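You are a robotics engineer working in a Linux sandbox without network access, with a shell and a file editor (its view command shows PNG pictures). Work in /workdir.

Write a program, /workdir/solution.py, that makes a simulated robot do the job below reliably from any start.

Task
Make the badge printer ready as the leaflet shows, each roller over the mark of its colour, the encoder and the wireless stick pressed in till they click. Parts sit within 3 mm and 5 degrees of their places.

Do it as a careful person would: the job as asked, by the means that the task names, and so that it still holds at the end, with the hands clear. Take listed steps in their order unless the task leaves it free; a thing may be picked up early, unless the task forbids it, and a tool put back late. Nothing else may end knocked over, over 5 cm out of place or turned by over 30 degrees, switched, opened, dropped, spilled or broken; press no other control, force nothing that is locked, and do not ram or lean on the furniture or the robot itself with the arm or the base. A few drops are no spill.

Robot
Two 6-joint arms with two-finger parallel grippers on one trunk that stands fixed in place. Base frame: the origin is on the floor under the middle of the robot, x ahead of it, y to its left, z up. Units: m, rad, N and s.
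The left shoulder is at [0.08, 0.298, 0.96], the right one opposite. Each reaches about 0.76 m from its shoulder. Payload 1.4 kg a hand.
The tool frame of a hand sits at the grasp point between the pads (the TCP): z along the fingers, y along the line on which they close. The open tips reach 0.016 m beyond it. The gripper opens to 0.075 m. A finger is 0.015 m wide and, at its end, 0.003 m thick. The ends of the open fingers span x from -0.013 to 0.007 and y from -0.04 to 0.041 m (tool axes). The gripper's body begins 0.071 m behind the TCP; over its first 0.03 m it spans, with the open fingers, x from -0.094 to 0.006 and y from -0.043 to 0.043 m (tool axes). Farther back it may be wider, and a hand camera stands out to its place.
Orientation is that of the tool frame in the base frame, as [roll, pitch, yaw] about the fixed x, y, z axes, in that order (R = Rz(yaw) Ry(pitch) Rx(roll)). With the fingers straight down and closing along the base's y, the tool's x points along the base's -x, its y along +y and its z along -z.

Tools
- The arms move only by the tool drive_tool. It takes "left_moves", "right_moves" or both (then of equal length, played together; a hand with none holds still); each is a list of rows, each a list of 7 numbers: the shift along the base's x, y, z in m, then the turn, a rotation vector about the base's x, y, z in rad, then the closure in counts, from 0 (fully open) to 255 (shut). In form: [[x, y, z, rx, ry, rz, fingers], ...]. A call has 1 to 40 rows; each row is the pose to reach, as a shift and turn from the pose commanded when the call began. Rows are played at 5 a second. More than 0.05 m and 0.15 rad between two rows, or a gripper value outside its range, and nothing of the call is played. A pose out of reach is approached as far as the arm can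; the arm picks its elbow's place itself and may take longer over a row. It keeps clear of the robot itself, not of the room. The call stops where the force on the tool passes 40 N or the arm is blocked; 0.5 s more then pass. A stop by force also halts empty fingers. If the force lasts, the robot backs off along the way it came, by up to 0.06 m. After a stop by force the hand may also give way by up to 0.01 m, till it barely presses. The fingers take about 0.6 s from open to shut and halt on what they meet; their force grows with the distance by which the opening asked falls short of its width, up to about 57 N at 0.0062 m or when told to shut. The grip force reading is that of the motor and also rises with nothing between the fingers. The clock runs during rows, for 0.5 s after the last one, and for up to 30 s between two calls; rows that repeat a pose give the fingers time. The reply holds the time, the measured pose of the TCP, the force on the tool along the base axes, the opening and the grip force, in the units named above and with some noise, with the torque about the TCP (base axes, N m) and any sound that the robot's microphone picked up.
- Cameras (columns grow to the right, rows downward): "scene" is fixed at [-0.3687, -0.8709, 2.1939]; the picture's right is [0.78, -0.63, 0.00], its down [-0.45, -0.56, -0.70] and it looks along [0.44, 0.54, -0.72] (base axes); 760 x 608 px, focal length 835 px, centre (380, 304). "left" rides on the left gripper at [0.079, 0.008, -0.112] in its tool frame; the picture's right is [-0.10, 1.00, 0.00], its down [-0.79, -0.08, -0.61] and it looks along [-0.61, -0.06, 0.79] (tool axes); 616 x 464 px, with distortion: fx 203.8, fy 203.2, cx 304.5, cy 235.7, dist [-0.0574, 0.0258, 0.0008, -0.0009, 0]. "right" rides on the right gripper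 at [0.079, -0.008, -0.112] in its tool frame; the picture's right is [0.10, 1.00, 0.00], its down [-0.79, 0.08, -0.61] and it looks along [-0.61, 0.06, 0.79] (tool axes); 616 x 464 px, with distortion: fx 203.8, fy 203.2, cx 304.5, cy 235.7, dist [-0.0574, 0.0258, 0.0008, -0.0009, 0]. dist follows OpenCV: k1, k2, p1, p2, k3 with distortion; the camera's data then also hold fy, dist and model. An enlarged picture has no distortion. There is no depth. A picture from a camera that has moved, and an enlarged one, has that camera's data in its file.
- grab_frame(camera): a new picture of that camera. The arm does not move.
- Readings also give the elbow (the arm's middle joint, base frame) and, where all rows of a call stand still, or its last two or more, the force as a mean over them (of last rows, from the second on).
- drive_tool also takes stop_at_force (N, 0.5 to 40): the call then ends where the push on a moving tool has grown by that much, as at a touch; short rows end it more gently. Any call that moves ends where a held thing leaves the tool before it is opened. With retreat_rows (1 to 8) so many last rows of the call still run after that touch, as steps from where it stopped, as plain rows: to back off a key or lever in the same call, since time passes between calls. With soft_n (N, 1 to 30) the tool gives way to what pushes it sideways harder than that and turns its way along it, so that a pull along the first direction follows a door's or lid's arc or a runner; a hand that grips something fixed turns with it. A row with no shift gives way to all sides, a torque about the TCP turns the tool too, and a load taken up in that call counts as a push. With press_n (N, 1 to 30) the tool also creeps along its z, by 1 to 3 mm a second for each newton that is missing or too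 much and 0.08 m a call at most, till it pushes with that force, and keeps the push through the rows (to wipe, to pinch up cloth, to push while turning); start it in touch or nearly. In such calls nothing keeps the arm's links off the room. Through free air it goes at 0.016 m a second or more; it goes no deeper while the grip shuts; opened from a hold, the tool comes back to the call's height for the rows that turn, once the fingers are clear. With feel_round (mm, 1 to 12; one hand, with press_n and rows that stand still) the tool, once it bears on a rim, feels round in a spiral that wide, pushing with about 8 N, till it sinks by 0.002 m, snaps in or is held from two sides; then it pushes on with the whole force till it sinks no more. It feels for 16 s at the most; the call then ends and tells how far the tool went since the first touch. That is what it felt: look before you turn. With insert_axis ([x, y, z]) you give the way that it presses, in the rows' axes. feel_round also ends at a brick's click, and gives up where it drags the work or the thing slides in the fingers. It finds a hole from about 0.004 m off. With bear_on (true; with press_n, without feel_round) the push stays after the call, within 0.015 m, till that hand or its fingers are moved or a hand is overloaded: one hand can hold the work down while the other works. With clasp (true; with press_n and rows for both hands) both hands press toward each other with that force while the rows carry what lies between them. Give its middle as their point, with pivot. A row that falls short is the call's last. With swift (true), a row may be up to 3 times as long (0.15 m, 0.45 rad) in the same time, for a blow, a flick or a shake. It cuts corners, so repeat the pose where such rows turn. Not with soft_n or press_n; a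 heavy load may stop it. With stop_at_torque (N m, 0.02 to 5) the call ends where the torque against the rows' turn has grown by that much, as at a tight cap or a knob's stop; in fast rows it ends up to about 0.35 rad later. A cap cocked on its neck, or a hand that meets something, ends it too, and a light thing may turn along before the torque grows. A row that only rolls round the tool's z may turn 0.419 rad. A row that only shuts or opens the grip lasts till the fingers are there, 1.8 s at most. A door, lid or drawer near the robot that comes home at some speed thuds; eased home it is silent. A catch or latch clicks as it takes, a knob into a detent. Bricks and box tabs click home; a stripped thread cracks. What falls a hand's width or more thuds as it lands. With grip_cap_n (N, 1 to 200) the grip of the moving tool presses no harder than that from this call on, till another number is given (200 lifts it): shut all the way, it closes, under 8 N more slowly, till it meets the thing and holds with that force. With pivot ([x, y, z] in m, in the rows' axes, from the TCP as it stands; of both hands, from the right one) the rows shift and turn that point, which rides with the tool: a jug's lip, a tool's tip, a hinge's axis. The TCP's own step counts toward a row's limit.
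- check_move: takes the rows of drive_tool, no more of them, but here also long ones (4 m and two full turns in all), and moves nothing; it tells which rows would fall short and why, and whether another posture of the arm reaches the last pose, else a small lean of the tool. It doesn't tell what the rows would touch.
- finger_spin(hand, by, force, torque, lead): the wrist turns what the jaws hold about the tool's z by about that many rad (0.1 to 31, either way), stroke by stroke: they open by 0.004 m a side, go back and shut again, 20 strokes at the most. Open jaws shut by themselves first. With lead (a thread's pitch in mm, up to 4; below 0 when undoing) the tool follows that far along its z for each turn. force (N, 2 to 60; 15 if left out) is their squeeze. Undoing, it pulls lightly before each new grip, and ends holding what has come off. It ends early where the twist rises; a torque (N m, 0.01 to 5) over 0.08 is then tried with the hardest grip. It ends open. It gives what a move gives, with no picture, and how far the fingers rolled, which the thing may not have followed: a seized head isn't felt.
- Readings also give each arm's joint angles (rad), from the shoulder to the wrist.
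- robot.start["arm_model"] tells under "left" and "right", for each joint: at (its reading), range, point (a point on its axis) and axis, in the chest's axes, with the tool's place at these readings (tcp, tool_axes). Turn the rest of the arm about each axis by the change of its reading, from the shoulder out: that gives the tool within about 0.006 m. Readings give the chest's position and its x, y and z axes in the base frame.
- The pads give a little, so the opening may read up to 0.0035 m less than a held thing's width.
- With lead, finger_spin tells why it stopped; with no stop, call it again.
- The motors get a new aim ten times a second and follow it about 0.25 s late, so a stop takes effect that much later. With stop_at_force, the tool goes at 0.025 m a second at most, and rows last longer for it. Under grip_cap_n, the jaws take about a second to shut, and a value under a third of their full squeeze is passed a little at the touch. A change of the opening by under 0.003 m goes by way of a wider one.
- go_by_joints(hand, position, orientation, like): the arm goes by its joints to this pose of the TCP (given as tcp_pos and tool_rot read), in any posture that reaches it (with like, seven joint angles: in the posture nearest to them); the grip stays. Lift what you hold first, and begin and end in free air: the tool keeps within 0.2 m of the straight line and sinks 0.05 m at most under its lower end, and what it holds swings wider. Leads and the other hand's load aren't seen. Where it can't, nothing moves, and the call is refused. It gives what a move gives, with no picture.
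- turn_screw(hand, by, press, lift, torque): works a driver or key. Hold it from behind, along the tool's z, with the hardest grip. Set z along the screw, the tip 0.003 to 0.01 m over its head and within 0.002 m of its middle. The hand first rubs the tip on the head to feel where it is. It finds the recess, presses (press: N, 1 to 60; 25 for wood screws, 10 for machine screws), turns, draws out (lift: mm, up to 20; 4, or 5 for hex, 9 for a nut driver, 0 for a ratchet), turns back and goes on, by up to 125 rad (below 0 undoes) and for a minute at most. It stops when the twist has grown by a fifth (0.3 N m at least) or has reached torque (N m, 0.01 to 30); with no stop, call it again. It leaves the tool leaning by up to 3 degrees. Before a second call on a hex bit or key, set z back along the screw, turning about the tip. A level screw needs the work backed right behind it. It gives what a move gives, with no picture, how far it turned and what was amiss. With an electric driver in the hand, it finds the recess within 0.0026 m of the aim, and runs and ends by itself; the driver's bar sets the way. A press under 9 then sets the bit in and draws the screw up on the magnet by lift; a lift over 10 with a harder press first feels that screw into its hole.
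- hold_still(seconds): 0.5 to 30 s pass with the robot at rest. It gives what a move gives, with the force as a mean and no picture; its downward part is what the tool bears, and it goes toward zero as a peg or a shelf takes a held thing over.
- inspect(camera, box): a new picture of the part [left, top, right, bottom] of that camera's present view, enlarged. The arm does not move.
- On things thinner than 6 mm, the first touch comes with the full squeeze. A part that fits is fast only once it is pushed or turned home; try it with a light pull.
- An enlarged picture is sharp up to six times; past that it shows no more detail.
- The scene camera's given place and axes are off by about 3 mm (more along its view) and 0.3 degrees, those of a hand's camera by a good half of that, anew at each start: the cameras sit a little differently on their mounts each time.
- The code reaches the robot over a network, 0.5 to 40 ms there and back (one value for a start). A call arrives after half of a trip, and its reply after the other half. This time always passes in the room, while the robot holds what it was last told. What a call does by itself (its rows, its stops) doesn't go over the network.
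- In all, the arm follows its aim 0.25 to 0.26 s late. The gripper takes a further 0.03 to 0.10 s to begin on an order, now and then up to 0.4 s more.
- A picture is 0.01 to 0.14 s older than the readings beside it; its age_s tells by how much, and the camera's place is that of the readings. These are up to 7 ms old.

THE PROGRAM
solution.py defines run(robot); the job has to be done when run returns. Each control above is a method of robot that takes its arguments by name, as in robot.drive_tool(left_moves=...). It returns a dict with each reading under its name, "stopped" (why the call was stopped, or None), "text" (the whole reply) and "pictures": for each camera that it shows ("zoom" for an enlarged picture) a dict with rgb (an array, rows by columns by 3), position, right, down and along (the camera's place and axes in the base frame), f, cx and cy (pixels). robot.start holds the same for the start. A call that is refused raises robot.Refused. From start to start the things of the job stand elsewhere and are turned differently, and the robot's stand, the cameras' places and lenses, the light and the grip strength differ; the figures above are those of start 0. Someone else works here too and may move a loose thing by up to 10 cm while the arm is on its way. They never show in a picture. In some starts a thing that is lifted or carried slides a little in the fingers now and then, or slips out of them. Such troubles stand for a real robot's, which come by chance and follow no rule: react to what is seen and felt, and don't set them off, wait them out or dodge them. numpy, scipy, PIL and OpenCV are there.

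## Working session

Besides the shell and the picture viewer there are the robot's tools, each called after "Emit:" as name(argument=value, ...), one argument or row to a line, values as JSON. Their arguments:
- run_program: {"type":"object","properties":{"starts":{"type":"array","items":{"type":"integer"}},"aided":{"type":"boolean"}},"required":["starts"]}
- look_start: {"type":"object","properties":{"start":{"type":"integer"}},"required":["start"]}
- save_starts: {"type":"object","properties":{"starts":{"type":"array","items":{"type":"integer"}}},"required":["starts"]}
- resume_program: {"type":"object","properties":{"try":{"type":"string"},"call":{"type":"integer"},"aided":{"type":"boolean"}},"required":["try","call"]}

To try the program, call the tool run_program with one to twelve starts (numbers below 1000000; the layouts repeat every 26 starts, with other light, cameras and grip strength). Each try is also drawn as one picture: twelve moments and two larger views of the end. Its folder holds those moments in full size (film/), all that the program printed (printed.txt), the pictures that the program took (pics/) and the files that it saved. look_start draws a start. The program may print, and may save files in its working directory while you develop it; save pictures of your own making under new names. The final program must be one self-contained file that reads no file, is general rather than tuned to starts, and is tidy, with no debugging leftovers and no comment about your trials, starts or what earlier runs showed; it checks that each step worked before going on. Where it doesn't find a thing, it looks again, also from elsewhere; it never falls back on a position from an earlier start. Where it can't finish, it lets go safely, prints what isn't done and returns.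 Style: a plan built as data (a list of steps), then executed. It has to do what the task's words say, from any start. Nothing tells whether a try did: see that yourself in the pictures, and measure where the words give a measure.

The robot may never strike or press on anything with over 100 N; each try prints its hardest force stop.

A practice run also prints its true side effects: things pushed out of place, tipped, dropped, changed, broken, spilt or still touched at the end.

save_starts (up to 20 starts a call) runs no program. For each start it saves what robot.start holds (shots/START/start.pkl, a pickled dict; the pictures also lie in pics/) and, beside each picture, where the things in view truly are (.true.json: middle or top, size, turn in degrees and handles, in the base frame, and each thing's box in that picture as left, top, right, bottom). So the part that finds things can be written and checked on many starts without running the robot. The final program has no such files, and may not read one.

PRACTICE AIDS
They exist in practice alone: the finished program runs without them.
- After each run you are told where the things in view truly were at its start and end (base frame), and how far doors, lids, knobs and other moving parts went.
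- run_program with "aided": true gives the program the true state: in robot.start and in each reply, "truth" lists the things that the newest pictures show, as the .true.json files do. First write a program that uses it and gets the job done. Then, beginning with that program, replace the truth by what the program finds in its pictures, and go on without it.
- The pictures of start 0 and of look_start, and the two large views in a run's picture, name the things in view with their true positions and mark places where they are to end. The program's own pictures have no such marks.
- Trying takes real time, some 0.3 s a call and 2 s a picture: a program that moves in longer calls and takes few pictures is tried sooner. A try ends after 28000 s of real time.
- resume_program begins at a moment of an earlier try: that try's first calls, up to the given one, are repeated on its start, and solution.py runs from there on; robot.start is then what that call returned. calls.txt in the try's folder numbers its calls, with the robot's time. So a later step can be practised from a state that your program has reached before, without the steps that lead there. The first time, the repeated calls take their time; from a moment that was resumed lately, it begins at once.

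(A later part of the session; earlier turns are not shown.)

```bash
cd /workdir/dev; cat src/a_geom.py src/b_arm.py
```

```text
from contextlib import suppress
from copy import copy
from functools import lru_cache
from heapq import heappop, heappush
from itertools import islice, product, takewhile

import cv2
import numpy as np
from numpy.linalg import inv, norm

MM = 1e-3
DEG = np.pi / 180
UP = np.array([0.0, 0.0, 1.0])
TABLE = 0.74


# ---------------------------------------------------------------- rigid motions

def turn(vector):
    """Rotation matrix of a rotation vector."""
    return cv2.Rodrigues(np.asarray(vector, float))[0]


def unturn(rotation):
    """Rotation vector of a rotation matrix."""
    m = rotation[:3, :3]
    axis = 0.5 * np.array([m[2, 1] - m[1, 2], m[0, 2] - m[2, 0], m[1, 0] - m[0, 1]])
    sine, cosine = norm(axis), 0.5 * (np.trace(m) - 1)
    if cosine < -0.99:
        return cv2.Rodrigues(np.ascontiguousarray(m))[0].ravel()
    return axis * (np.arctan2(sine, cosine) / sine if sine > 1e-12 else 1.0)


def frame(place=(0, 0, 0), rotation=None):
    pose = np.eye(4)
    pose[:3, 3] = place
    if rotation is not None:
        pose[:3, :3] = rotation
    return pose


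def flat(x, y, z, yaw=0.0):
    """Pose of something that stands level."""
    return frame((x, y, z), turn((0, 0, yaw)))


def nudge(step):
    """Pose of a six-vector: a shift, then a rotation vector."""
    return frame(step[:3], turn(step[3:]))


def offset(a, b):
    """The six-vector that leads from pose a to pose b, in the axes of a."""
    d = inv(a) @ b
    return np.r_[d[:3, 3], unturn(d)]


def adjoint(pose):
    """Carries six-vectors from the axes of a pose to those of its parent."""
    r, (x, y, z) = pose[:3, :3], pose[:3, 3]
    a = np.zeros((6, 6))
    a[:3, :3] = a[3:, 3:] = r
    a[:3, 3:] = np.array([[0, -z, y], [z, 0, -x], [-y, x, 0]]) @ r
    return a


def carry(pose, points):
    return np.asarray(points) @ pose[:3, :3].T + pose[:3, 3]


def carry_each(poses, points):
    return points @ poses[..., :3, :3].swapaxes(-1, -2) + poses[..., None, :3, 3]


def shifted(pose, shift):
    return frame(pose[:3, 3] + shift, pose[:3, :3])


def heading(pose):
    return np.arctan2(pose[1, 0], pose[0, 0])


def unit(v):
    return v / np.maximum(norm(v, axis=-1, keepdims=True), 1e-12)


def spread(mm, degrees):
    """Covariance of a six-vector from standard deviations."""
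    return np.diag(np.r_[np.ones(3) * mm * MM, np.ones(3) * degrees * DEG] ** 2)


# ---------------------------------------------------------------- shapes

# Colours relative to the table top; None where the colour is not known.
PAINTS = {
    "table": (1.0, 1.0, 1.0), "deck": (0.34, 0.34, 0.37), "black": (0.2, 0.2, 0.21),
    "grey": (0.62, 0.64, 0.7), "slate": (0.38, 0.42, 0.48), "beige": (1.2, 1.18, 1.13),
    "white": (1.3, 1.3, 1.3), "teal": (0.24, 0.8, 0.85), "red": (1.08, 0.3, 0.27),
    "blue": (0.3, 0.68, 1.28), "yellow": (1.35, 1.12, 0.3), "gold": (1.0, 0.78, 0.25),
    "orange": (1.3, 0.65, 0.15), "wood": (0.98, 0.72, 0.48), "purple": (0.8, 0.27, 0.65),
    "cyan": (0.2, 0.85, 1.15), "pink": (1.0, 0.2, 0.55), "olive": (0.62, 0.7, 0.56),
    "steel": None,
}
PAINT_NAMES = list(PAINTS)
PAINT_RGB = np.array([c or (np.nan,) * 3 for c in PAINTS.values()])


class Solid:
    """A convex outline (mm) drawn out along one of the axes; it may taper to a second outline."""

    def __init__(self, outline, axis, span, paint, fillet=0.0, smooth=False, taper=None):
        count = len(outline)
        across = [k for k in range(3) if k != axis]
        low, high = np.zeros((2, count, 3))
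        low[:, across], high[:, across] = outline, outline if taper is None else taper
        low[:, axis], high[:, axis] = min(span), max(span)
        low, high = low * MM, high * MM
        walls = unit(np.cross(np.roll(low, -1, 0) - low, high - low))
        walls *= np.sign(np.sum(walls * (low - low.mean(0)), 1))[:, None]
        cap = np.tile(np.eye(3)[axis], (count, 1))
        self.corners = np.r_[low, high]
        self.normals = np.r_[walls, -cap[:1], cap[:1]]
        self.levels = np.sum(self.normals * np.r_[low, low[:1], high[:1]], 1)
        self.paint, self.fillet = PAINT_NAMES.index(paint), fillet * MM
        none = np.zeros((count, 1))
        self.edges = np.r_[np.c_[low, high, walls, np.roll(walls, 1, 0), none + smooth],
                           np.c_[low, np.roll(low, -1, 0), walls, -cap, none],
                           np.c_[high, np.roll(high, -1, 0), walls, cap, none]]

    def moved(self, pose):
        solid, r, e = copy(self), pose[:3, :3].T, self.edges
        solid.corners, solid.normals = carry(pose, self.corners), self.normals @ r
        solid.levels = self.levels + solid.normals @ pose[:3, 3]
        solid.edges = np.c_[carry(pose, e[:, :3]), carry(pose, e[:, 3:6]), e[:, 6:9] @ r, e[:, 9:12] @ r, e[:, 12:]]
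        return solid


def span(extent):
    return (-extent, extent) if np.isscalar(extent) else extent


def box(x, y, z, paint, **more):
    """A box; each extent is a half width or a pair of bounds."""
    (x0, x1), (y0, y1) = span(x), span(y)
    return Solid([(x0, y0), (x1, y0), (x1, y1), (x0, y1)], 2, span(z), paint, **more)


def rod(axis, centre, radius, extent, paint, sides=20):
    angles = (np.arange(sides) + 0.5) * 2 * np.pi / sides
    outline = np.c_[np.cos(angles), np.sin(angles)] * radius * 1.006 + centre
    return Solid(outline, axis, span(extent), paint, smooth=True)


def both(extent):
    return [extent, (-extent[1], -extent[0])]


def lip(inner, width, z, bevel, side, centre=0.0):
    """Outline of a wall that is bevelled on its inner side."""
    points = [(inner, z[0]), (inner + width, z[0]), (inner + width, z[1]),
              (inner + bevel[0], z[1]), (inner, z[1] - bevel[1])]
    return [(centre + side * u, v) for u, v in points]


def rim(x, y, half_x, half_y, width, z, bevel, paint):
    """Four bevelled walls round an opening."""
    along_x = (x - half_x - width, x + half_x + width)
    along_y = (y - half_y - width, y + half_y + width)
    return ([Solid(lip(half_x, width, z, bevel, s, x), 1, along_y, paint) for s in (1, -1)]
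            + [Solid(lip(half_y, width, z, bevel, s, y), 0, along_x, paint) for s in (1, -1)])


class Shape:
    """A rigid union of convex solids."""

    def __init__(self, solids):
        self.solids = solids
        self.normals = np.concatenate([s.normals for s in solids]).astype(np.float32)
        self.levels = np.concatenate([s.levels for s in solids]).astype(np.float32)
        sizes = [len(s.levels) for s in solids]
        self.first = np.cumsum([0] + sizes[:-1])
        self.owner = np.repeat(np.arange(len(solids)), sizes)
        self.paints = np.array([s.paint for s in solids])
        self.corners = np.concatenate([s.corners for s in solids])
        self.low, self.high = self.corners.min(0), self.corners.max(0)
        self.middle = (self.low + self.high) / 2
        self.radius = norm(self.high - self.low) / 2
        pieces = []
        for solid in solids:
            for edge in solid.edges:
                a, b = edge[:3], edge[3:6]
                length = norm(b - a)
                if length < 0.4 * MM + 2 * solid.fillet:
                    continue
                trim = solid.fillet / length
                cuts = np.linspace(trim, 1 - trim, int(length / 0.02) + 2)[:, None]
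                ends = a + cuts * (b - a)
                pieces += [np.r_[p, q, edge[6:], solid.fillet] for p, q in zip(ends, ends[1:])]
        self.edges = np.array(pieces)

    def cast(self, eye, rays):
        """Distance, face normal and paint where unit rays from the eye first meet the shape."""
        distance = np.full(len(rays), np.inf)
        normal, paint = np.zeros((len(rays), 3)), np.zeros(len(rays), int)
        towards = self.middle - eye
        near = np.flatnonzero(towards @ towards - (rays @ towards) ** 2 < self.radius ** 2)
        if len(near):
            slope = self.normals @ rays[near].T.astype(np.float32)
            slope[np.abs(slope) < 1e-9] = 1e-9
            reach = (self.levels - self.normals @ eye).astype(np.float32)[:, None] / slope
            entries = np.where(slope < 0, reach, -np.inf)
            enter = np.maximum.reduceat(entries, self.first)
            leave = np.minimum.reduceat(np.where(slope > 0, reach, np.inf), self.first)
            enter[(enter > leave) | (enter < 0)] = np.inf
            solid, nearest = enter.argmin(0), enter.min(0)
            face = np.where(self.owner[:, None] == solid, entries, -np.inf).argmax(0)
            distance[near], normal[near], paint[near] = nearest, self.normals[face], self.paints[solid]
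        return distance, normal, paint

    def gap(self, points):
        """Lower bound of the distance of points from the shape; negative inside."""
        heights = self.normals @ points.T.astype(np.float32) - self.levels[:, None]
        return np.maximum.reduceat(heights, self.first).min(0)

    def skin(self, point, reach):
        """Points on the surface round a point."""
        found = []
        for solid in self.solids:
            low, high = solid.corners.min(0), solid.corners.max(0)
            marks = [np.linspace(a, b, int((b - a) / 0.002) + 2) for a, b in zip(low, high)]
            points = np.stack(np.meshgrid(*marks), -1).reshape(-1, 3)
            found.append(points[norm(points - point, axis=1) < reach])
        points = np.concatenate(found)
        return points[np.abs(self.gap(points)) < 0.1 * MM].astype(np.float32)


def cast(scene, eye, rays):
    """Like Shape.cast for a list of (shape, pose); a ray that meets nothing shows the table."""
    distance = np.full(len(rays), np.inf)
    normal, paint = np.tile(UP, (len(rays), 1)), np.zeros(len(rays), int)
    for shape, pose in scene:
        r = pose[:3, :3]
        d, n, p = shape.cast((eye - pose[:3, 3]) @ r, rays @ r)
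        nearer = d < distance
        distance[nearer], normal[nearer], paint[nearer] = d[nearer], n[nearer] @ r.T, p[nearer]
    return distance, normal, paint


def room(points, radii, wanted, obstacles):
    """For each set of balls, the least share of its wanted room that a ball has (at most 1)."""
    share = np.minimum((points[..., 2] - TABLE - radii) / wanted, 1.0)
    radii, wanted = np.broadcast_to(radii, share.shape), np.broadcast_to(wanted, share.shape)
    low, high = points.reshape(-1, 3).min(0), points.reshape(-1, 3).max(0)
    for shape, pose in obstacles:
        middle = carry(pose, shape.middle)
        if norm(middle - np.clip(middle, low, high)) < shape.radius + 0.08:
            local = carry(inv(pose), points)
            near = np.all(np.abs(local - shape.middle) < (shape.high - shape.low) / 2 + (radii + wanted)[..., None], -1)
            if near.any():
                share[near] = np.minimum(share[near], (shape.gap(local[near]) - radii[near]) / wanted[near])
    return share.min(-1)


# ---------------------------------------------------------------- the arms

SIDES = {"left": 1, "right": -1}
SHOULDER = np.array([0.06, 0.3, 0.96])
SHOULDER_OFFSET, UPPER_ARM, FOREARM, WRIST = 0.02, 0.264, 0.2523, 0.074
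TOOL_OFFSET = np.array([0.044, 0.0, 0.1664])
# Joint angles are counted from the arm that stands straight up, about these axes.
JOINT_AXES = (2, 1, 1, 1, 0, 2)
JOINT_LOW = np.array([-2.58, -1.536, 0.0, -1.295, -1.536, -2.059])
JOINT_HIGH = np.array([2.58, 2.059, 2.814, 1.776, 1.536, 2.059])
FULL_GAP = 0.075
PAD = np.array([0.5, 0.0, 10.5]) * MM


def spin(axis, angles):
    """Poses turned by some angles about one of the axes."""
    i, j = (axis + 1) % 3, (axis + 2) % 3
    poses = np.tile(np.eye(4), np.shape(angles) + (1, 1))
    poses[..., i, i] = poses[..., j, j] = np.cos(angles)
    poses[..., j, i], poses[..., i, j] = np.sin(angles), -np.sin(angles)
    return poses


def links(side, joints):
    """The frames behind each of the six joints, and that of the tool."""
    steps = (SHOULDER * (1, side, 1), (SHOULDER_OFFSET, 0, 0), (0, 0, UPPER_ARM),
             (0, 0, FOREARM), (0, 0, WRIST), (0, 0, 0))
    pose, frames = np.eye(4), []
    for k, (step, axis) in enumerate(zip(steps, JOINT_AXES)):
        pose = pose @ frame(step) @ spin(axis, joints[..., k])
        frames.append(pose)
    return frames + [pose @ frame(TOOL_OFFSET)]


def twists(frames):
    """The six-vectors by which the joints move the hand, in the axes of the room."""
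    return np.array([adjoint(pose)[:, 3 + axis] for pose, axis in zip(frames, JOINT_AXES)]).T


def postures(side, poses):
    """Joint angles for tool poses; out of reach, the elbow is straight."""
    r, place = poses[..., :3, :3], poses[..., :3, 3]
    wrist = place - r @ TOOL_OFFSET - SHOULDER * (1, side, 1)
    swing = np.arctan2(wrist[..., 1], wrist[..., 0])
    outward = np.stack([np.cos(swing), np.sin(swing), 0 * swing], -1)
    across = np.cross(UP, outward)
    lean = np.sum(r[..., 2] * across, -1)
    link = unit(r[..., 2] - lean[..., None] * across)
    hub = wrist - WRIST * link
    out, height = np.sum(hub * outward, -1) - SHOULDER_OFFSET, hub[..., 2]
    cosine = (out ** 2 + height ** 2 - UPPER_ARM ** 2 - FOREARM ** 2) / (2 * UPPER_ARM * FOREARM)
    bend = np.arccos(np.clip(cosine, -1, 1))
    lift = np.arctan2(out, height) - np.arctan2(FOREARM * np.sin(bend), UPPER_ARM + FOREARM * np.cos(bend))
    pitch = np.arctan2(np.sum(link * outward, -1), link[..., 2]) % (2 * np.pi)
    x0 = np.cross(across, link)
    roll = np.arctan2(np.sum(r[..., 0] * np.cross(r[..., 2], x0), -1), np.sum(r[..., 0] * x0, -1))
    return np.stack([swing, lift, bend, pitch - lift - bend, -np.arcsin(np.clip(lean, -1, 1)), roll], -1)


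def strain(joints):
    """The cost of postures near a joint's end or at full stretch; infinite where too near."""
    room = np.minimum(joints - JOINT_LOW, JOINT_HIGH - joints) / DEG
    least, easy = np.array([5, 5, 18, 5, 5, 5]), np.array([15, 15, 48, 15, 15, 15])
    cost = np.clip((easy - room) / (easy - least), 0, None) ** 2 @ (1, 1, 4, 1, 1, 1)
    return np.where(np.all(room > least, -1), cost, np.inf)


def hand_rotation(yaw, tilt, roll=0.0):
    """The tool's axes, with the fingers leaning toward yaw by tilt; unless it is rolled, the camera looks that way."""
    return turn((0, 0, yaw)) @ turn((0, -tilt, 0)) @ np.diag([-1.0, 1.0, -1.0]) @ turn((0, 0, roll))


def from_angles(angles):
    roll, pitch, yaw = angles
    return turn((0, 0, yaw)) @ turn((0, pitch, 0)) @ turn((roll, 0, 0))


def to_angles(r):
    return [float(np.arctan2(r[2, 1], r[2, 2])), float(-np.arcsin(np.clip(r[2, 0], -1, 1))),
            float(np.arctan2(r[1, 0], r[0, 0]))]


# Cuts through a shut finger, from the root to the tip: z, the bounds in x, the bounds in y (mm).
FINGER = np.array([(-62, -94, 6, 4, 25), (-51, -56, 5.6, 4, 25.2), (-10.5, -29.4, 6.5, 0.9, 7.3), (16, -5.1, 6, 0, 2.9)])
HAND_BODY = Shape([box((-96, 8), 62, (-88, -50), "black"), rod(2, (-44, 0), 30, (-200, -88), "black", 8)])


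@lru_cache(maxsize=None)
def fingers(gap_mm):
    """The outer parts of both fingers at an opening."""
    def cut(row, side):
        _, x0, x1, y0, y1 = row
        return [(x, side * (y + gap_mm / 2)) for x, y in ((x0, y0), (x1, y0), (x1, y1), (x0, y1))]
    shape = Shape([Solid(cut(a, side), 2, (a[0], b[0]), "black", taper=cut(b, side))
                   for a, b in zip(FINGER[1:], FINGER[2:]) for side in (1, -1)])
    heights = shape.edges[:, [2, 5]]
    shape.edges = shape.edges[(np.ptp(heights, axis=1) > 0.1 * MM) | (heights[:, 0] > 0.015)]
    return shape


@lru_cache(maxsize=None)
def hand_balls(gap_mm):
    """Balls that outline the hand: place in the tool's axes, radius, and the room each should have."""
    balls = []
    for z in (16, 13, 10, 7, 4, 1, -2, -5, -8, -11, -19, -28, -39, -51, -57):
        x0, x1, *faces = (np.interp(z, FINGER[:, 0], FINGER[:, k]) for k in range(1, 5))
        for x in np.linspace(x0, x1, 3 + (z < 5) + (z < -15)):
            balls += [(x, side * (y + gap_mm / 2), z, 0, 2.5 + 0.05 * (16 - z)) for y in faces for side in (1, -1)]
    half = max(43, 25 + gap_mm / 2)
    balls += [(x, y, z, 0, 8) for x in np.linspace(-96, 8, 5) for y in np.linspace(-half, half, 5) for z in (-62, -88)]
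    balls += [(x, 0, -121, 7, 8) for x in (10, 35, 60)] + [(86, y, -121, 16, 9) for y in (-9, 9)]
    balls += [(-44, 0, -105, 32, 10), (-44, 0, -135, 32, 10), (-44, 0, -166, 42, 12)]
    return np.array(balls) * MM


WRIST_BALLS = np.array([(-55, 0, 74, 31, 12), (-76, 0, 74, 31, 12), (-70, 0, 50, 31, 12)]) * MM
FOREARM_BALLS = np.array([(0, 0, FOREARM * share, 0.036, 0.015) for share in (0.4, 0.6, 0.8, 1)])
```

```bash
cd /workdir/dev; cat src/c_vision.py src/d_things.py
```

```text
# ---------------------------------------------------------------- fitting shapes to pictures

def tint(colours):
    """The hue and saturation of colours, whatever their brightness."""
    logs = np.log(colours + np.float32(6))
    return logs - logs.mean(-1, keepdims=True)


PAINT_TINTS = np.nan_to_num(tint(PAINT_RGB * 110))


def likeness(tints, paints, lenience=1.0):
    """How well tints suit paints, from 0 to 1; gloss and shade may weaken a tint."""
    wanted = PAINT_TINTS[paints]
    size = norm(wanted, axis=-1)
    share = np.clip(np.sum(tints * wanted, -1) / (size ** 2 + 1e-6), 0.5, 1.25)
    return 1 / (1 + (norm(tints - share[..., None] * wanted, axis=-1) / (0.26 + 0.1 * size) / lenience) ** 4)


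def table_tint(rgb):
    """The commonest tint in the brighter half of a picture."""
    colours = cv2.blur(rgb, (5, 5))[::6, ::6].reshape(-1, 3).astype(np.float32)
    tints = tint(colours[colours.sum(1) >= np.median(colours.sum(1))])
    best = np.median(tints, 0)
    for width in (0.1, 0.05, 0.03):
        best = np.average(tints, 0, np.exp(-0.5 * np.sum((tints - best) ** 2, 1) / width ** 2) + 1e-9)
    return best


class View:
    """A picture without distortion, the pose of its camera, and the tint that grey has in it."""

    def __init__(self, picture, pose=None, grey=None):
        self.rgb = picture["rgb"]
        self.grey = table_tint(self.rgb) if grey is None else grey
        self.f = picture["f"]
        self.centre = np.array([picture["cx"], picture["cy"]]) - 0.5
        self.size = np.array(self.rgb.shape[1::-1])
        self.pose = camera_pose(picture) if pose is None else pose
        self.soft = cv2.GaussianBlur(self.rgb.astype(np.float32), (0, 0), 0.6)

    def project(self, points):
        """Pixels and depths of points."""
        local = (points - self.pose[:3, 3]) @ self.pose[:3, :3]
        depth = local[..., 2]
        return self.f * local[..., :2] / np.maximum(depth, 1e-4)[..., None] + self.centre, depth

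    def rays(self, pixels):
        return unit(np.c_[(pixels - self.centre) / self.f, np.ones(len(pixels))]) @ self.pose[:3, :3].T

    def holds(self, pixels, margin=0):
        return np.all((pixels > margin) & (pixels < self.size - 1 - margin), -1)

    def sample(self, pixels):
        grid = pixels.reshape(len(pixels), -1, 2).astype(np.float32)
        colours = cv2.remap(self.soft, grid, None, cv2.INTER_LINEAR, borderMode=cv2.BORDER_REPLICATE)
        return colours.reshape(pixels.shape[:-1] + (3,))


def camera_pose(picture):
    u, _, v = np.linalg.svd(np.array([picture["right"], picture["down"], picture["along"]]).T)
    return frame(picture["position"], u @ v)


class Strokes:
    """The short pieces of a shape's edges that a view should show."""

    def __init__(self, view, shape, pose, others=(), length=14.0, most=700):
        self.view = view
        eye = view.pose[:3, 3]
        e = shape.edges
        a, b = carry(pose, e[:, :3]), carry(pose, e[:, 3:6])
        n1, n2 = e[:, 6:9] @ pose[:3, :3].T, e[:, 9:12] @ pose[:3, :3].T
        facing1, facing2 = np.sum(n1 * (eye - a), 1) > 0, np.sum(n2 * (eye - a), 1) > 0
        contour = facing1 != facing2
        (pa, da), (pb, db) = view.project(a), view.project(b)
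        keep = contour | (facing1 & facing2 & (e[:, 12] == 0) & (e[:, 13] < 0.7 * MM))
        keep &= (np.minimum(da, db) > 0.02) & (view.holds(pa) | view.holds(pb))
        keep &= norm(pb - pa, axis=1) > 1.5
        keep = np.flatnonzero(keep)
        pixels = norm(pb - pa, axis=1)[keep]
        length = max(length, pixels.sum() / (2 * most))
        counts = np.maximum(np.round(pixels / length), 1).astype(int)
        index = np.repeat(keep, counts)
        parts = np.repeat(counts, counts)
        share = (np.arange(len(index)) - np.repeat(np.cumsum(counts) - counts, counts) + 0.5) / parts
        points = a[index] + share[:, None] * (b - a)[index]
        tangent = unit((pb - pa)[index])
        normal = np.c_[-tangent[:, 1], tangent[:, 0]]
        at = view.project(points)[0]
        rays = view.rays(np.r_[at, at + 0.4 * normal, at - 0.4 * normal])
        distance, face, paint = (x.reshape((3, len(at)) + x.shape[1:])
                                 for x in cast([(shape, pose), *others], eye, rays))
        own = norm(points - eye, axis=1)
        slack = 0.3 * MM + 4 * own / view.f
        seam = (paint[1] == paint[2]) & (np.sum(face[1] * face[2], 1) > 0.93)
        seam &= np.abs(np.minimum(distance[1], 9) - np.minimum(distance[2], 9)) < slack
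        shown = (distance[0] > own - 0.3 * MM) & ~seam & view.holds(at, 3)

        sides = n1[index] + n2[index]
        outward = unit(np.cross((b - a)[index], points - eye))
        outward *= np.sign(np.sum(outward * sides, 1))[:, None]
        rounding = np.where(contour[index, None], outward - sides, unit(sides) - sides)
        points = points + rounding * (e[index, 13] * (e[index, 12] == 0))[:, None]
        shade = 0.55 + 0.45 * np.clip(face[..., 2], 0, 1)
        colour = PAINT_RGB[paint] * shade[..., None]
        step = np.nan_to_num((colour[1] - colour[2]) / (colour[1] + colour[2]).mean(1, keepdims=True))

        self.points, self.tangent, self.normal = points[shown], tangent[shown], normal[shown]
        self.step = step[shown]
        self.paints, self.known = paint[1:, shown], np.isfinite(distance[1:, shown])
        self.length = (norm(pb - pa, axis=1)[index] / parts)[shown]
        self.weight = np.clip(self.length / length, 0.2, 1.0)
        self.at, depth = view.project(self.points)
        # How each stroke moves in the picture for a nudge of the shape in its own axes.
        rows = np.zeros((len(depth), 2, 3))
        rows[:, 0, 0] = rows[:, 1, 1] = view.f
        rows[:, :, 2] = view.centre - self.at
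        rows = rows / depth[:, None, None] @ view.pose[:3, :3].T @ pose[:3, :3]
        local = carry(inv(pose), self.points)
        self.flow = np.concatenate([rows, np.cross(local[:, None], rows)], 2)
        self.slopes = np.einsum("nk,nkj->nj", self.normal, self.flow)

    def edges(self, reach, keep=5):
        """Offsets and strengths (0 to 1) of the best edges across each stroke."""
        if not len(self.at):
            return np.zeros((2, 0, keep))
        across = np.arange(-reach - 2, reach + 3)
        along = np.linspace(-0.42, 0.42, 7) * self.length[:, None]
        grid = (self.at[:, None, None] + across[None, :, None, None] * self.normal[:, None, None]
                + along[:, None, :, None] * self.tangent[:, None, None])
        profile = self.view.sample(grid).mean(2)
        change = profile[:, 2:] - profile[:, :-2]
        size = norm(change, axis=2) + 1e-6
        left, middle, right = size[:, :-2], size[:, 1:-1], size[:, 2:]
        peak = (middle > left) & (middle >= right)
        place = across[2:-2] + 0.5 * (left - right) / np.minimum(left - 2 * middle + right, -1e-6)
        contrast = middle / (profile[:, 2:-2].mean(2) + 25)
        agreement = np.einsum("nkc,nc->nk", change[:, 1:-1], unit(self.step)) / middle
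        trust = np.clip(norm(self.step, axis=1) / 0.5, 0, 0.92)[:, None]
        strength = peak * contrast ** 2 / (contrast ** 2 + 0.07 ** 2)
        strength *= 1 - trust + trust * np.clip((agreement - 0.1) / 0.65, 0, 1)
        tints = np.pad(tint(profile) - self.view.grey, ((0, 0), (1, 1), (0, 0)), "edge")
        for side, paints, known in zip((tints[:, 6:], tints[:, :-6]), self.paints, self.known):
            strength[known] *= 0.15 + 0.85 * likeness(side[known], paints[known, None])
        best = np.argsort(-strength, 1)[:, :keep]
        return np.take_along_axis(np.where(peak, place, 0), best, 1), np.take_along_axis(strength, best, 1)


class Fit:
    """A fitted pose, what the pictures tell about it, and the share of edges that were seen."""

    def __init__(self, pose, information=None, quality=0.0, count=0.0):
        self.pose, self.quality, self.count = pose, quality, count
        self.information = np.zeros((6, 6)) if information is None else information
        self.merit = quality * count / (count + 3)


def settle(steps, slopes, weight, places, strengths, mean, precision, widths):
    """Improves several guesses of a nudge at once, pulling strokes onto the nearest edges."""
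    for width in widths:
        miss = places - (steps @ slopes.T)[:, :, None]
        likely = strengths * np.exp(-0.5 * (miss / width) ** 2)
        total = likely.sum(2) + 0.12
        pull = weight / total / max(width, 0.8) ** 2
        share = likely.sum(2) * pull
        information = np.einsum("hn,ni,nj->hij", share, slopes, slopes, optimize=True)
        push = ((likely * places).sum(2) * pull) @ slopes + 4 * precision @ mean
        steps = np.linalg.solve(information + 4 * precision, push[..., None])[..., 0]
    away = steps - mean
    score = np.log(total / 0.12) @ weight - 2 * np.einsum("hi,ij,hj->h", away, precision, away)
    return steps, score, information, np.minimum(likely.sum(2), 1)


def align(views, shape, prior, covariance, others=(), start=None, rounds=3, guesses=1500):
    """Fits a shape to the edges in some views, from a prior pose with its covariance."""
    random = np.random.default_rng(0)
    covariance = covariance + spread(0.01, 0.002)
    precision = inv(covariance)
    root = np.linalg.cholesky(covariance)
    fit = Fit(prior if start is None else start)
    for left in range(rounds - 1, -1, -1):
        strokes = [Strokes(view, shape, fit.pose, others) for view in views]
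        slopes = np.concatenate([s.slopes for s in strokes])
        weight = np.concatenate([s.weight for s in strokes])
        if len(slopes) < 6:
            return Fit(fit.pose)
        scale = (0.12, 0.4, 1.0)[min(left, 2)]
        scatter = scale * np.percentile(norm(slopes @ root, axis=1), 75)
        reach = int(np.clip(3 * scatter + 3, 4, 45))
        places, strengths = np.concatenate([s.edges(reach, 4 + reach // 8) for s in strokes], 1)
        steps = np.zeros((1, 6))
        width = np.clip(scatter / 3, 1.2, 5.0)
        if left and scatter > 1.0:
            bins = np.arange(-reach, reach + 1)
            table = (strengths[:, None] * np.exp(-0.5 * ((places[:, None] - bins[:, None]) / width) ** 2)).max(2)
            tried = random.normal(size=(guesses, 6)) @ root.T * scale
            cells = np.clip(np.round(tried @ slopes.T).astype(int) + reach, 0, 2 * reach)
            order = np.argsort(-table[np.arange(len(slopes)), cells] @ weight)
            steps = np.r_[steps, tried[order[:15]]]
        widths = np.r_[np.geomspace(width, 0.8, 6), 0.8]
        steps, score, information, seen = settle(
            steps, slopes, weight, places, strengths, offset(fit.pose, prior), precision, widths)
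        best = score.argmax()
        fit = Fit(fit.pose @ nudge(steps[best]), information[best] / 4,
                  seen[best] @ weight / weight.sum(), seen[best] @ weight)
    return fit


def align_widely(views, shape, prior, covariance, others):
    """Like align, for a doubt so wide that it takes several starts."""
    starts = np.random.default_rng(0).multivariate_normal(np.zeros(6), covariance, 14)
    return max((align(views, shape, prior, covariance, others, start=prior @ nudge(start), rounds=4) for start in starts),
               key=lambda fit: fit.merit)


# ---------------------------------------------------------------- the things of the job
# All measures in mm. The printer's x points away from its front, its y to the catcher's end.
# A part has the printer's axes when it is in place; its origin is the middle of its bottom.

DECK = 62
HOPPER_Y, CATCHER_Y, ROLLER_Y, SOCKET_X = -131, 130, 26, -48
LEVEL, UPSIDE_DOWN = np.eye(4), spin(0, np.pi)
ON_END, ON_SIDE = ([spin(axis, angle) for angle in (np.pi / 2, -np.pi / 2)] for axis in (0, 1))


def tray(half_x, half_y, height, wall, floor, paint):
    return ([box(half_x, half_y, (0, floor), paint)]
            + [box(x, half_y, (0, height), paint) for x in both((half_x - wall, half_x))]
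            + [box(half_x, y, (0, height), paint) for y in both((half_y - wall, half_y))])


def bearings(half_y, notch_y, foot, floor, top, paint):
    """Two walls, each with two bevelled notches for the rollers' axles."""
    a, b, bevel = notch_y - 3.5, notch_y + 3.5, top - 4.1
    middle = [(-a, foot), (a, foot), (a, bevel), (a - 2.9, top), (2.9 - a, top), (-a, bevel)]
    end = np.array([(b, foot), (half_y, foot), (half_y, top), (b + 2.9, top), (b, bevel)])
    return [solid for x in both((30.5, 37.1)) for solid in
            [Solid(outline, 0, x, paint) for outline in (middle, end, end * (-1, 1))]
            + [box(x, y, (foot, floor), paint) for y in both((a, b))]]


def printer_solids():
    solids = [box(66, 188, (5.6, 56.7), "beige", fillet=6), box(62, 184, (56.7, DECK), "deck", fillet=1.5)]
    solids += [box(26, y, (DECK, DECK + 0.2), paint) for y, paint in zip(both((20, 32)), ("red", "blue"))]
    solids += rim(0, 0, 43.7, 73.6, 2.7, (DECK, DECK + 6.1), (1.5, 3), "black")
    solids += rim(0, 0, 15.3, 9.3, 2.1, (DECK, DECK + 7), (1.2, 2), "grey")
    solids += rim(0, HOPPER_Y, 30.5, 47, 3.2, (DECK, DECK + 9), (2, 4), "grey")
    solids += rim(0, CATCHER_Y, 30.5, 48.5, 3.1, (DECK, DECK + 7), (2, 4), "teal")
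    solids += rim(SOCKET_X, CATCHER_Y, 2.6, 6.4, 3, (DECK, DECK + 9), (1, 1), "steel")
    solids += bearings(46, ROLLER_Y, DECK, DECK + 10, DECK + 23, "grey")
    lips = (DECK, DECK + 38)
    for side, y in zip((1, -1), both((56, 68.7))):
        solids += [box(29.4, y, (DECK, DECK + 27), "grey"), Solid(lip(65.4, 3.3, lips, (2.2, 5), side), 0, span(32.7), "grey")]
        solids += [Solid(lip(29.4, 3.3, lips, (2.2, 5), s), 1, y, "grey") for s in (1, -1)]
    solids += [box((-66.2, -66), (-60, 140), (16.8, 46.3), "black"), box((-66.35, -66), (-24, 29), (22.5, 41), "olive")]
    return solids + [box((-66.2, -66), (-93.9 - 9 * k, -90.1 - 9 * k), (19.7, 43.7), "black") for k in range(8)]


def roller_solids(radius, paint):
    return [rod(0, (0, 0), radius, 28, paint), rod(0, (0, 0), 3, 38, "steel", 8)]


def cassette_solids():
    ribbon = [((-9.5, 9.5), "cyan")] + [(y, "yellow") for y in both((9.5, 28.5))] + [(y, "pink") for y in both((28.5, 36))]
    return (tray(29, 65, 28, 2.5, 1.5, "black") + [box(25.2, y, (1.5, 2), paint) for y, paint in ribbon]
            + [rod(0, (y, 15), 12, 26.5, "purple") for y in (48, -48)])


def hopper_solids():
    return ([box(30, 46.4, (0, 3), "slate")] + [box(30, y, (0, 52), "slate") for y in both((44.4, 46.4))]
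            + [box(x, y, (0, 52), "slate") for x in both((28, 30)) for y in both((15.3, 46.4))])


def holds(axis, width, xs, ys, zs, cost=0.0, slews=(), banks=()):
    """Places where the pads may meet a part, closing along one of its axes; the first cost least.

    At need the pads may be off its faces by some degrees, about the upright (slew) or the level (bank)."""
    skews = list(product(*([0] + [side * angle for angle in angles for side in (1, -1)] for angles in (slews, banks))))[1:]
    return [(np.array([x, y, z]) * MM, axis, width * MM, cost + 0.15 * ((xs.index(x) + 1) // 2 + (ys.index(y) + 1) // 2 + zs.index(z)), skews)
            for x in xs for y in ys for z in zs]


def face(half_x, half_y, z, *paints, y=0):
    """A level rectangle by which a thing can be spotted, and the thing's stance."""
    return np.array([0, y, z]) * MM, np.array([half_x, half_y]) * MM, paints, np.eye(4)


def flank(shape, paints, stance):
    """The face that the pieces of some paints turn upward in some stance."""
    corners = carry(stance, np.concatenate([s.corners for s in shape.solids if PAINT_NAMES[s.paint] in paints]))
    low, high = corners.min(0), corners.max(0)
    return np.r_[(low + high)[:2] / 2, high[2]], (high - low)[:2] / 2, paints, stance


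class Thing:
    """Something in the room, the parts that it holds and, once it has been seen, its pose and that sighting's merit."""

    def __init__(self, name, solids, faces, load=(), bulk=None):
        self.name, self.shape, self.faces = name, Shape(solids), faces
        self.block = Shape([box(*zip(self.shape.low / MM, self.shape.high / MM), "table")])
        self.outline, self.bulk = self.block.edges[:, :3], bulk or self.block
        about = self.bulk.edges[:, :3] - self.bulk.middle
        self.core = self.bulk.middle + np.r_[about * (1, 1, 0.4), about * 0.4]
        self.load = {part: frame(np.array(place) * MM) for part, place in load}
        self.pose, self.merit, self.fell_at = None, 0.0, None

    def loaded(self):
        """The shape and the faces of the thing together with what it holds."""
        places = {part: place if part.pose is None else inv(self.pose) @ part.pose for part, place in self.load.items()}
        solids = [solid.moved(place) for part, place in places.items() for solid in part.shape.solids]
        faces = [(carry(place, centre), *rest) for part, place in places.items() for centre, *rest in part.faces]
        return Shape(self.shape.solids + solids) if solids else self.shape, self.faces + faces

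    def correct(self, step):
        if self.pose is not None:
            self.pose = self.pose @ nudge(step)


class Part(Thing):
    """A thing to be fitted to another, and its weight (N).

    It meets its guides at some height over its seat, which catch it from some distance,
    it may be let go at some heights and leaning outward by some degrees, it may take some force to click,
    it may be stood on end or tumble, and a ring may tell its top from its sides."""

    def __init__(self, name, solids, top, weight, base, place, guide, catch, grips,
                 drops=(0, 3), leans=(0,), click=0, stances=(LEVEL,), tumbles=False, ringed=False):
        super().__init__(name, solids, [top])
        self.weight, self.base, self.place = weight, base, frame(np.array(place) * MM)
        self.guide, self.catch, self.drops = guide * MM, catch * MM, np.array(drops) * MM
        self.leans, self.stances = spin(1, -np.radians(leans)), list(stances)
        self.holds, self.click, self.tumbles = grips, click, tumbles
        self.misses = self.shoves = self.skids = self.refusals = 0
        self.handled, self.bad_holds = False, []
        self.ring_signs = np.zeros(4) if ringed else None

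    def seat(self):
        return self.base.pose @ self.place

    def bottom(self, pose):
        return carry(pose, self.shape.corners)[:, 2].min()

    def stance(self):
        """The part's pose in level axes that have their origin under its middle."""
        rotation = max((LEVEL, *ON_END, *ON_SIDE, UPSIDE_DOWN), key=lambda side: side[2, :3] @ self.pose[2, :3])
        stance = rotation @ frame(-self.shape.middle)
        return shifted(stance, -UP * self.bottom(stance))

    def fall(self):
        """From now on the part may lie on other things or, unless it is flat or round, on its side."""
        if self.fell_at is None and self.tumbles:
            sides = [ON_END[0], ON_SIDE[0]]
            self.faces = self.faces + [flank(self.shape, self.faces[0][2], stance) for stance in sides]
            sides += [] if self.ring_signs is None else [ON_END[1], UPSIDE_DOWN]
            self.stances += [side for side in sides if not any(side is stance for stance in self.stances)]
        self.fell_at = self.pose[:3, 3]


def make_parts(printer):
    knob, wall = dict(slews=(10, 20, 30, 40), banks=(10,)), dict(cost=0.5, slews=(10, 20, 30), banks=(10, 20, 30))
    hopper = Part("hopper", hopper_solids(), face(30, 46.4, 52, "slate"), 0.8, printer, (0, HOPPER_Y, DECK), 9, 2.2,
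                  holds(0, 60, (0,), (31, -31), (38,), cost=0.3)
                  + holds(1, 2, (0, 15, -15), (45.4, -45.4), (40,), cost=0.5)
                  + holds(1, 31.1, (27, -27), (30.85, -30.85), (40,), cost=1.5, slews=(10, 20)), tumbles=True)
    return [
        Part("feed roller", roller_solids(11, "red"), face(28, 11, 0, "red"),
             0.3, printer, (0, ROLLER_Y, DECK + 13), 13, 2.4,
             holds(1, 22, (0, 8, -8), (0,), (2, 3.5)) + holds(0, 56, (0,), (0, 4, -4), (10, 11.5), cost=1.5)),
        Part("cleaning roller", roller_solids(8, "blue"), face(28, 8, 0, "blue"),
             0.2, printer, (0, -ROLLER_Y, DECK + 13), 13, 2.4,
             holds(1, 16, (0, 8, -8), (0,), (1.5, 3)) + holds(0, 56, (0,), (0, 4, -4), (9.5, 11), cost=1.5)),
        Part("encoder", [box(15, 9, (0, 20), "yellow")], face(15, 9, 20, "yellow"), 0.1, printer, (0, 0, DECK), 7, 1.3,
             holds(1, 18, (0,), (0,), (17, 19), **knob) + holds(0, 30, (0,), (0,), (17, 19), **knob)
             + holds(1, 18, (0,), (0,), (10, 4), cost=1.5) + holds(0, 30, (0,), (0,), (10, 4), cost=1.5)
             + holds(2, 20, (2, -2), (0,), (10,), cost=1.5),
             click=10, tumbles=True, ringed=True),
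        Part("ribbon cassette", cassette_solids(), face(29, 65, 28, "purple", "yellow", "cyan"),
             0.8, printer, (0, 0, DECK + 27), 11, 2.2,
             holds(0, 58, (0,), (0, 20, -20, 38, -38), (17,))
             + holds(1, 29, (0, 12, -12), (50.5, -50.5), (17,), cost=1.0)),
        Part("hood", [box(43, 73, (0, 62), "teal"), box(7, 28, (59, 80), "black", fillet=3)], face(43, 73, 62, "teal"),
             1.6, printer, (0, 0, DECK), 38, 2.2,
             holds(1, 56, (0,), (0,), (72,)) + holds(0, 14, (0,), (0, 12, -12, 20, -20), (72,), **knob)),
        hopper,
        Part("card stack", [box(27, 43, (0, 20), "white")], face(27, 43, 20, "white"), 1.2, hopper, (0, 0, 3), 49, 1.1,
             holds(0, 54, (0,), (0, 8, -8, 18, -18, 30, -30), (15.5, 18), slews=(9, 18), banks=(10,))
             + holds(2, 20, (12, -12), (0, 20, -20), (10,), cost=1.0) + holds(2, 20, (20, -20), (0, 5, -5), (10,), cost=1.0),
             drops=(24, 30, 36, 42), leans=(0, 5), stances=[LEVEL, *ON_END, *ON_SIDE], tumbles=True),
        Part("card weight", [box(26, 41, (0, 8), "gold"), box(5, 14, (6, 20), "gold", fillet=1.5)], face(26, 41, 8, "gold"),
             2.9, hopper, (0, 0, 23), 29, 1.8,
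             holds(1, 28, (0,), (0,), (17.5,), **knob) + holds(0, 10, (0,), (0,), (17.5,), **knob), drops=(0, 6, 12)),
        Part("hopper lid", [box(27.5, 43.9, (0, 6), "teal"), box(30, 46.4, (6, 8.5), "teal"),
                            box(5, 18, (6.5, 23), "black", fillet=2)], face(30, 46.4, 8.5, "teal"),
             0.5, hopper, (0, 0, 46), 6, 1.1, holds(1, 36, (0,), (0,), (18,), **knob) + holds(0, 10, (0,), (0,), (18,), **knob)),
        Part("catcher", tray(30, 48, 28, 2.6, 2.5, "beige"), face(30, 48, 28, "beige"),
             0.4, printer, (0, CATCHER_Y, DECK), 7, 2.2,
             holds(0, 60, (0,), (0, 18, -18, 34, -34), (19,))
             + holds(1, 2.6, (0, 15, -15), (46.7, -46.7), (19, 25), **wall)
             + holds(0, 2.6, (28.7, -28.7), (0, 18, -18, 32, -32), (19, 25), **wall)),
        Part("wireless stick", [box(4.5, 9, (9, 38), "orange", fillet=1), box(2.25, 6, (0, 9), "steel")],
             face(4.5, 9, 38, "orange"), 0.1, printer, (SOCKET_X, CATCHER_Y, DECK), 9, 1.3,
             holds(1, 18, (0,), (0,), (28, 33)) + holds(0, 9, (0,), (0,), (28, 33))
             + holds(1, 18, (5, -5), (0,), (28, 33), cost=1.5) + holds(2, 38, (2, -2), (0,), (19,), cost=2.0),
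             click=17, stances=ON_END, tumbles=True),
    ]


def make_holders(parts):
    return [
        Thing("roller rest", [box(42, 46, (0, 4), "wood")] + bearings(44, 24, 4, 14, 24, "wood"), [face(42, 46, 4, "wood")],
              [(parts["feed roller"], (0, -24, 17)), (parts["cleaning roller"], (0, 24, 17))]),
        Thing("stick stand", [box(16.5, 14.3, (0, 10), "wood")] + rim(0, 0, 2.6, 6.4, 5.1, (10, 18.5), (2, 2), "wood"),
              [face(16.5, 14.3, 10, "wood")], [(parts["wireless stick"], (0, 0, 10))]),
    ]


def make_printer():
    return Thing("printer", printer_solids(), [face(26, 6, DECK, "red", y=ROLLER_Y), face(26, 6, DECK, "blue", y=-ROLLER_Y)],
                 bulk=Shape([box(66, 188, (0, DECK), "beige")]))


def make_leaflet():
    return Thing("leaflet", [Solid([(-96, 0), (-92, 0), (60, 263), (56, 265)], 1, span(210), "white")], [])
```

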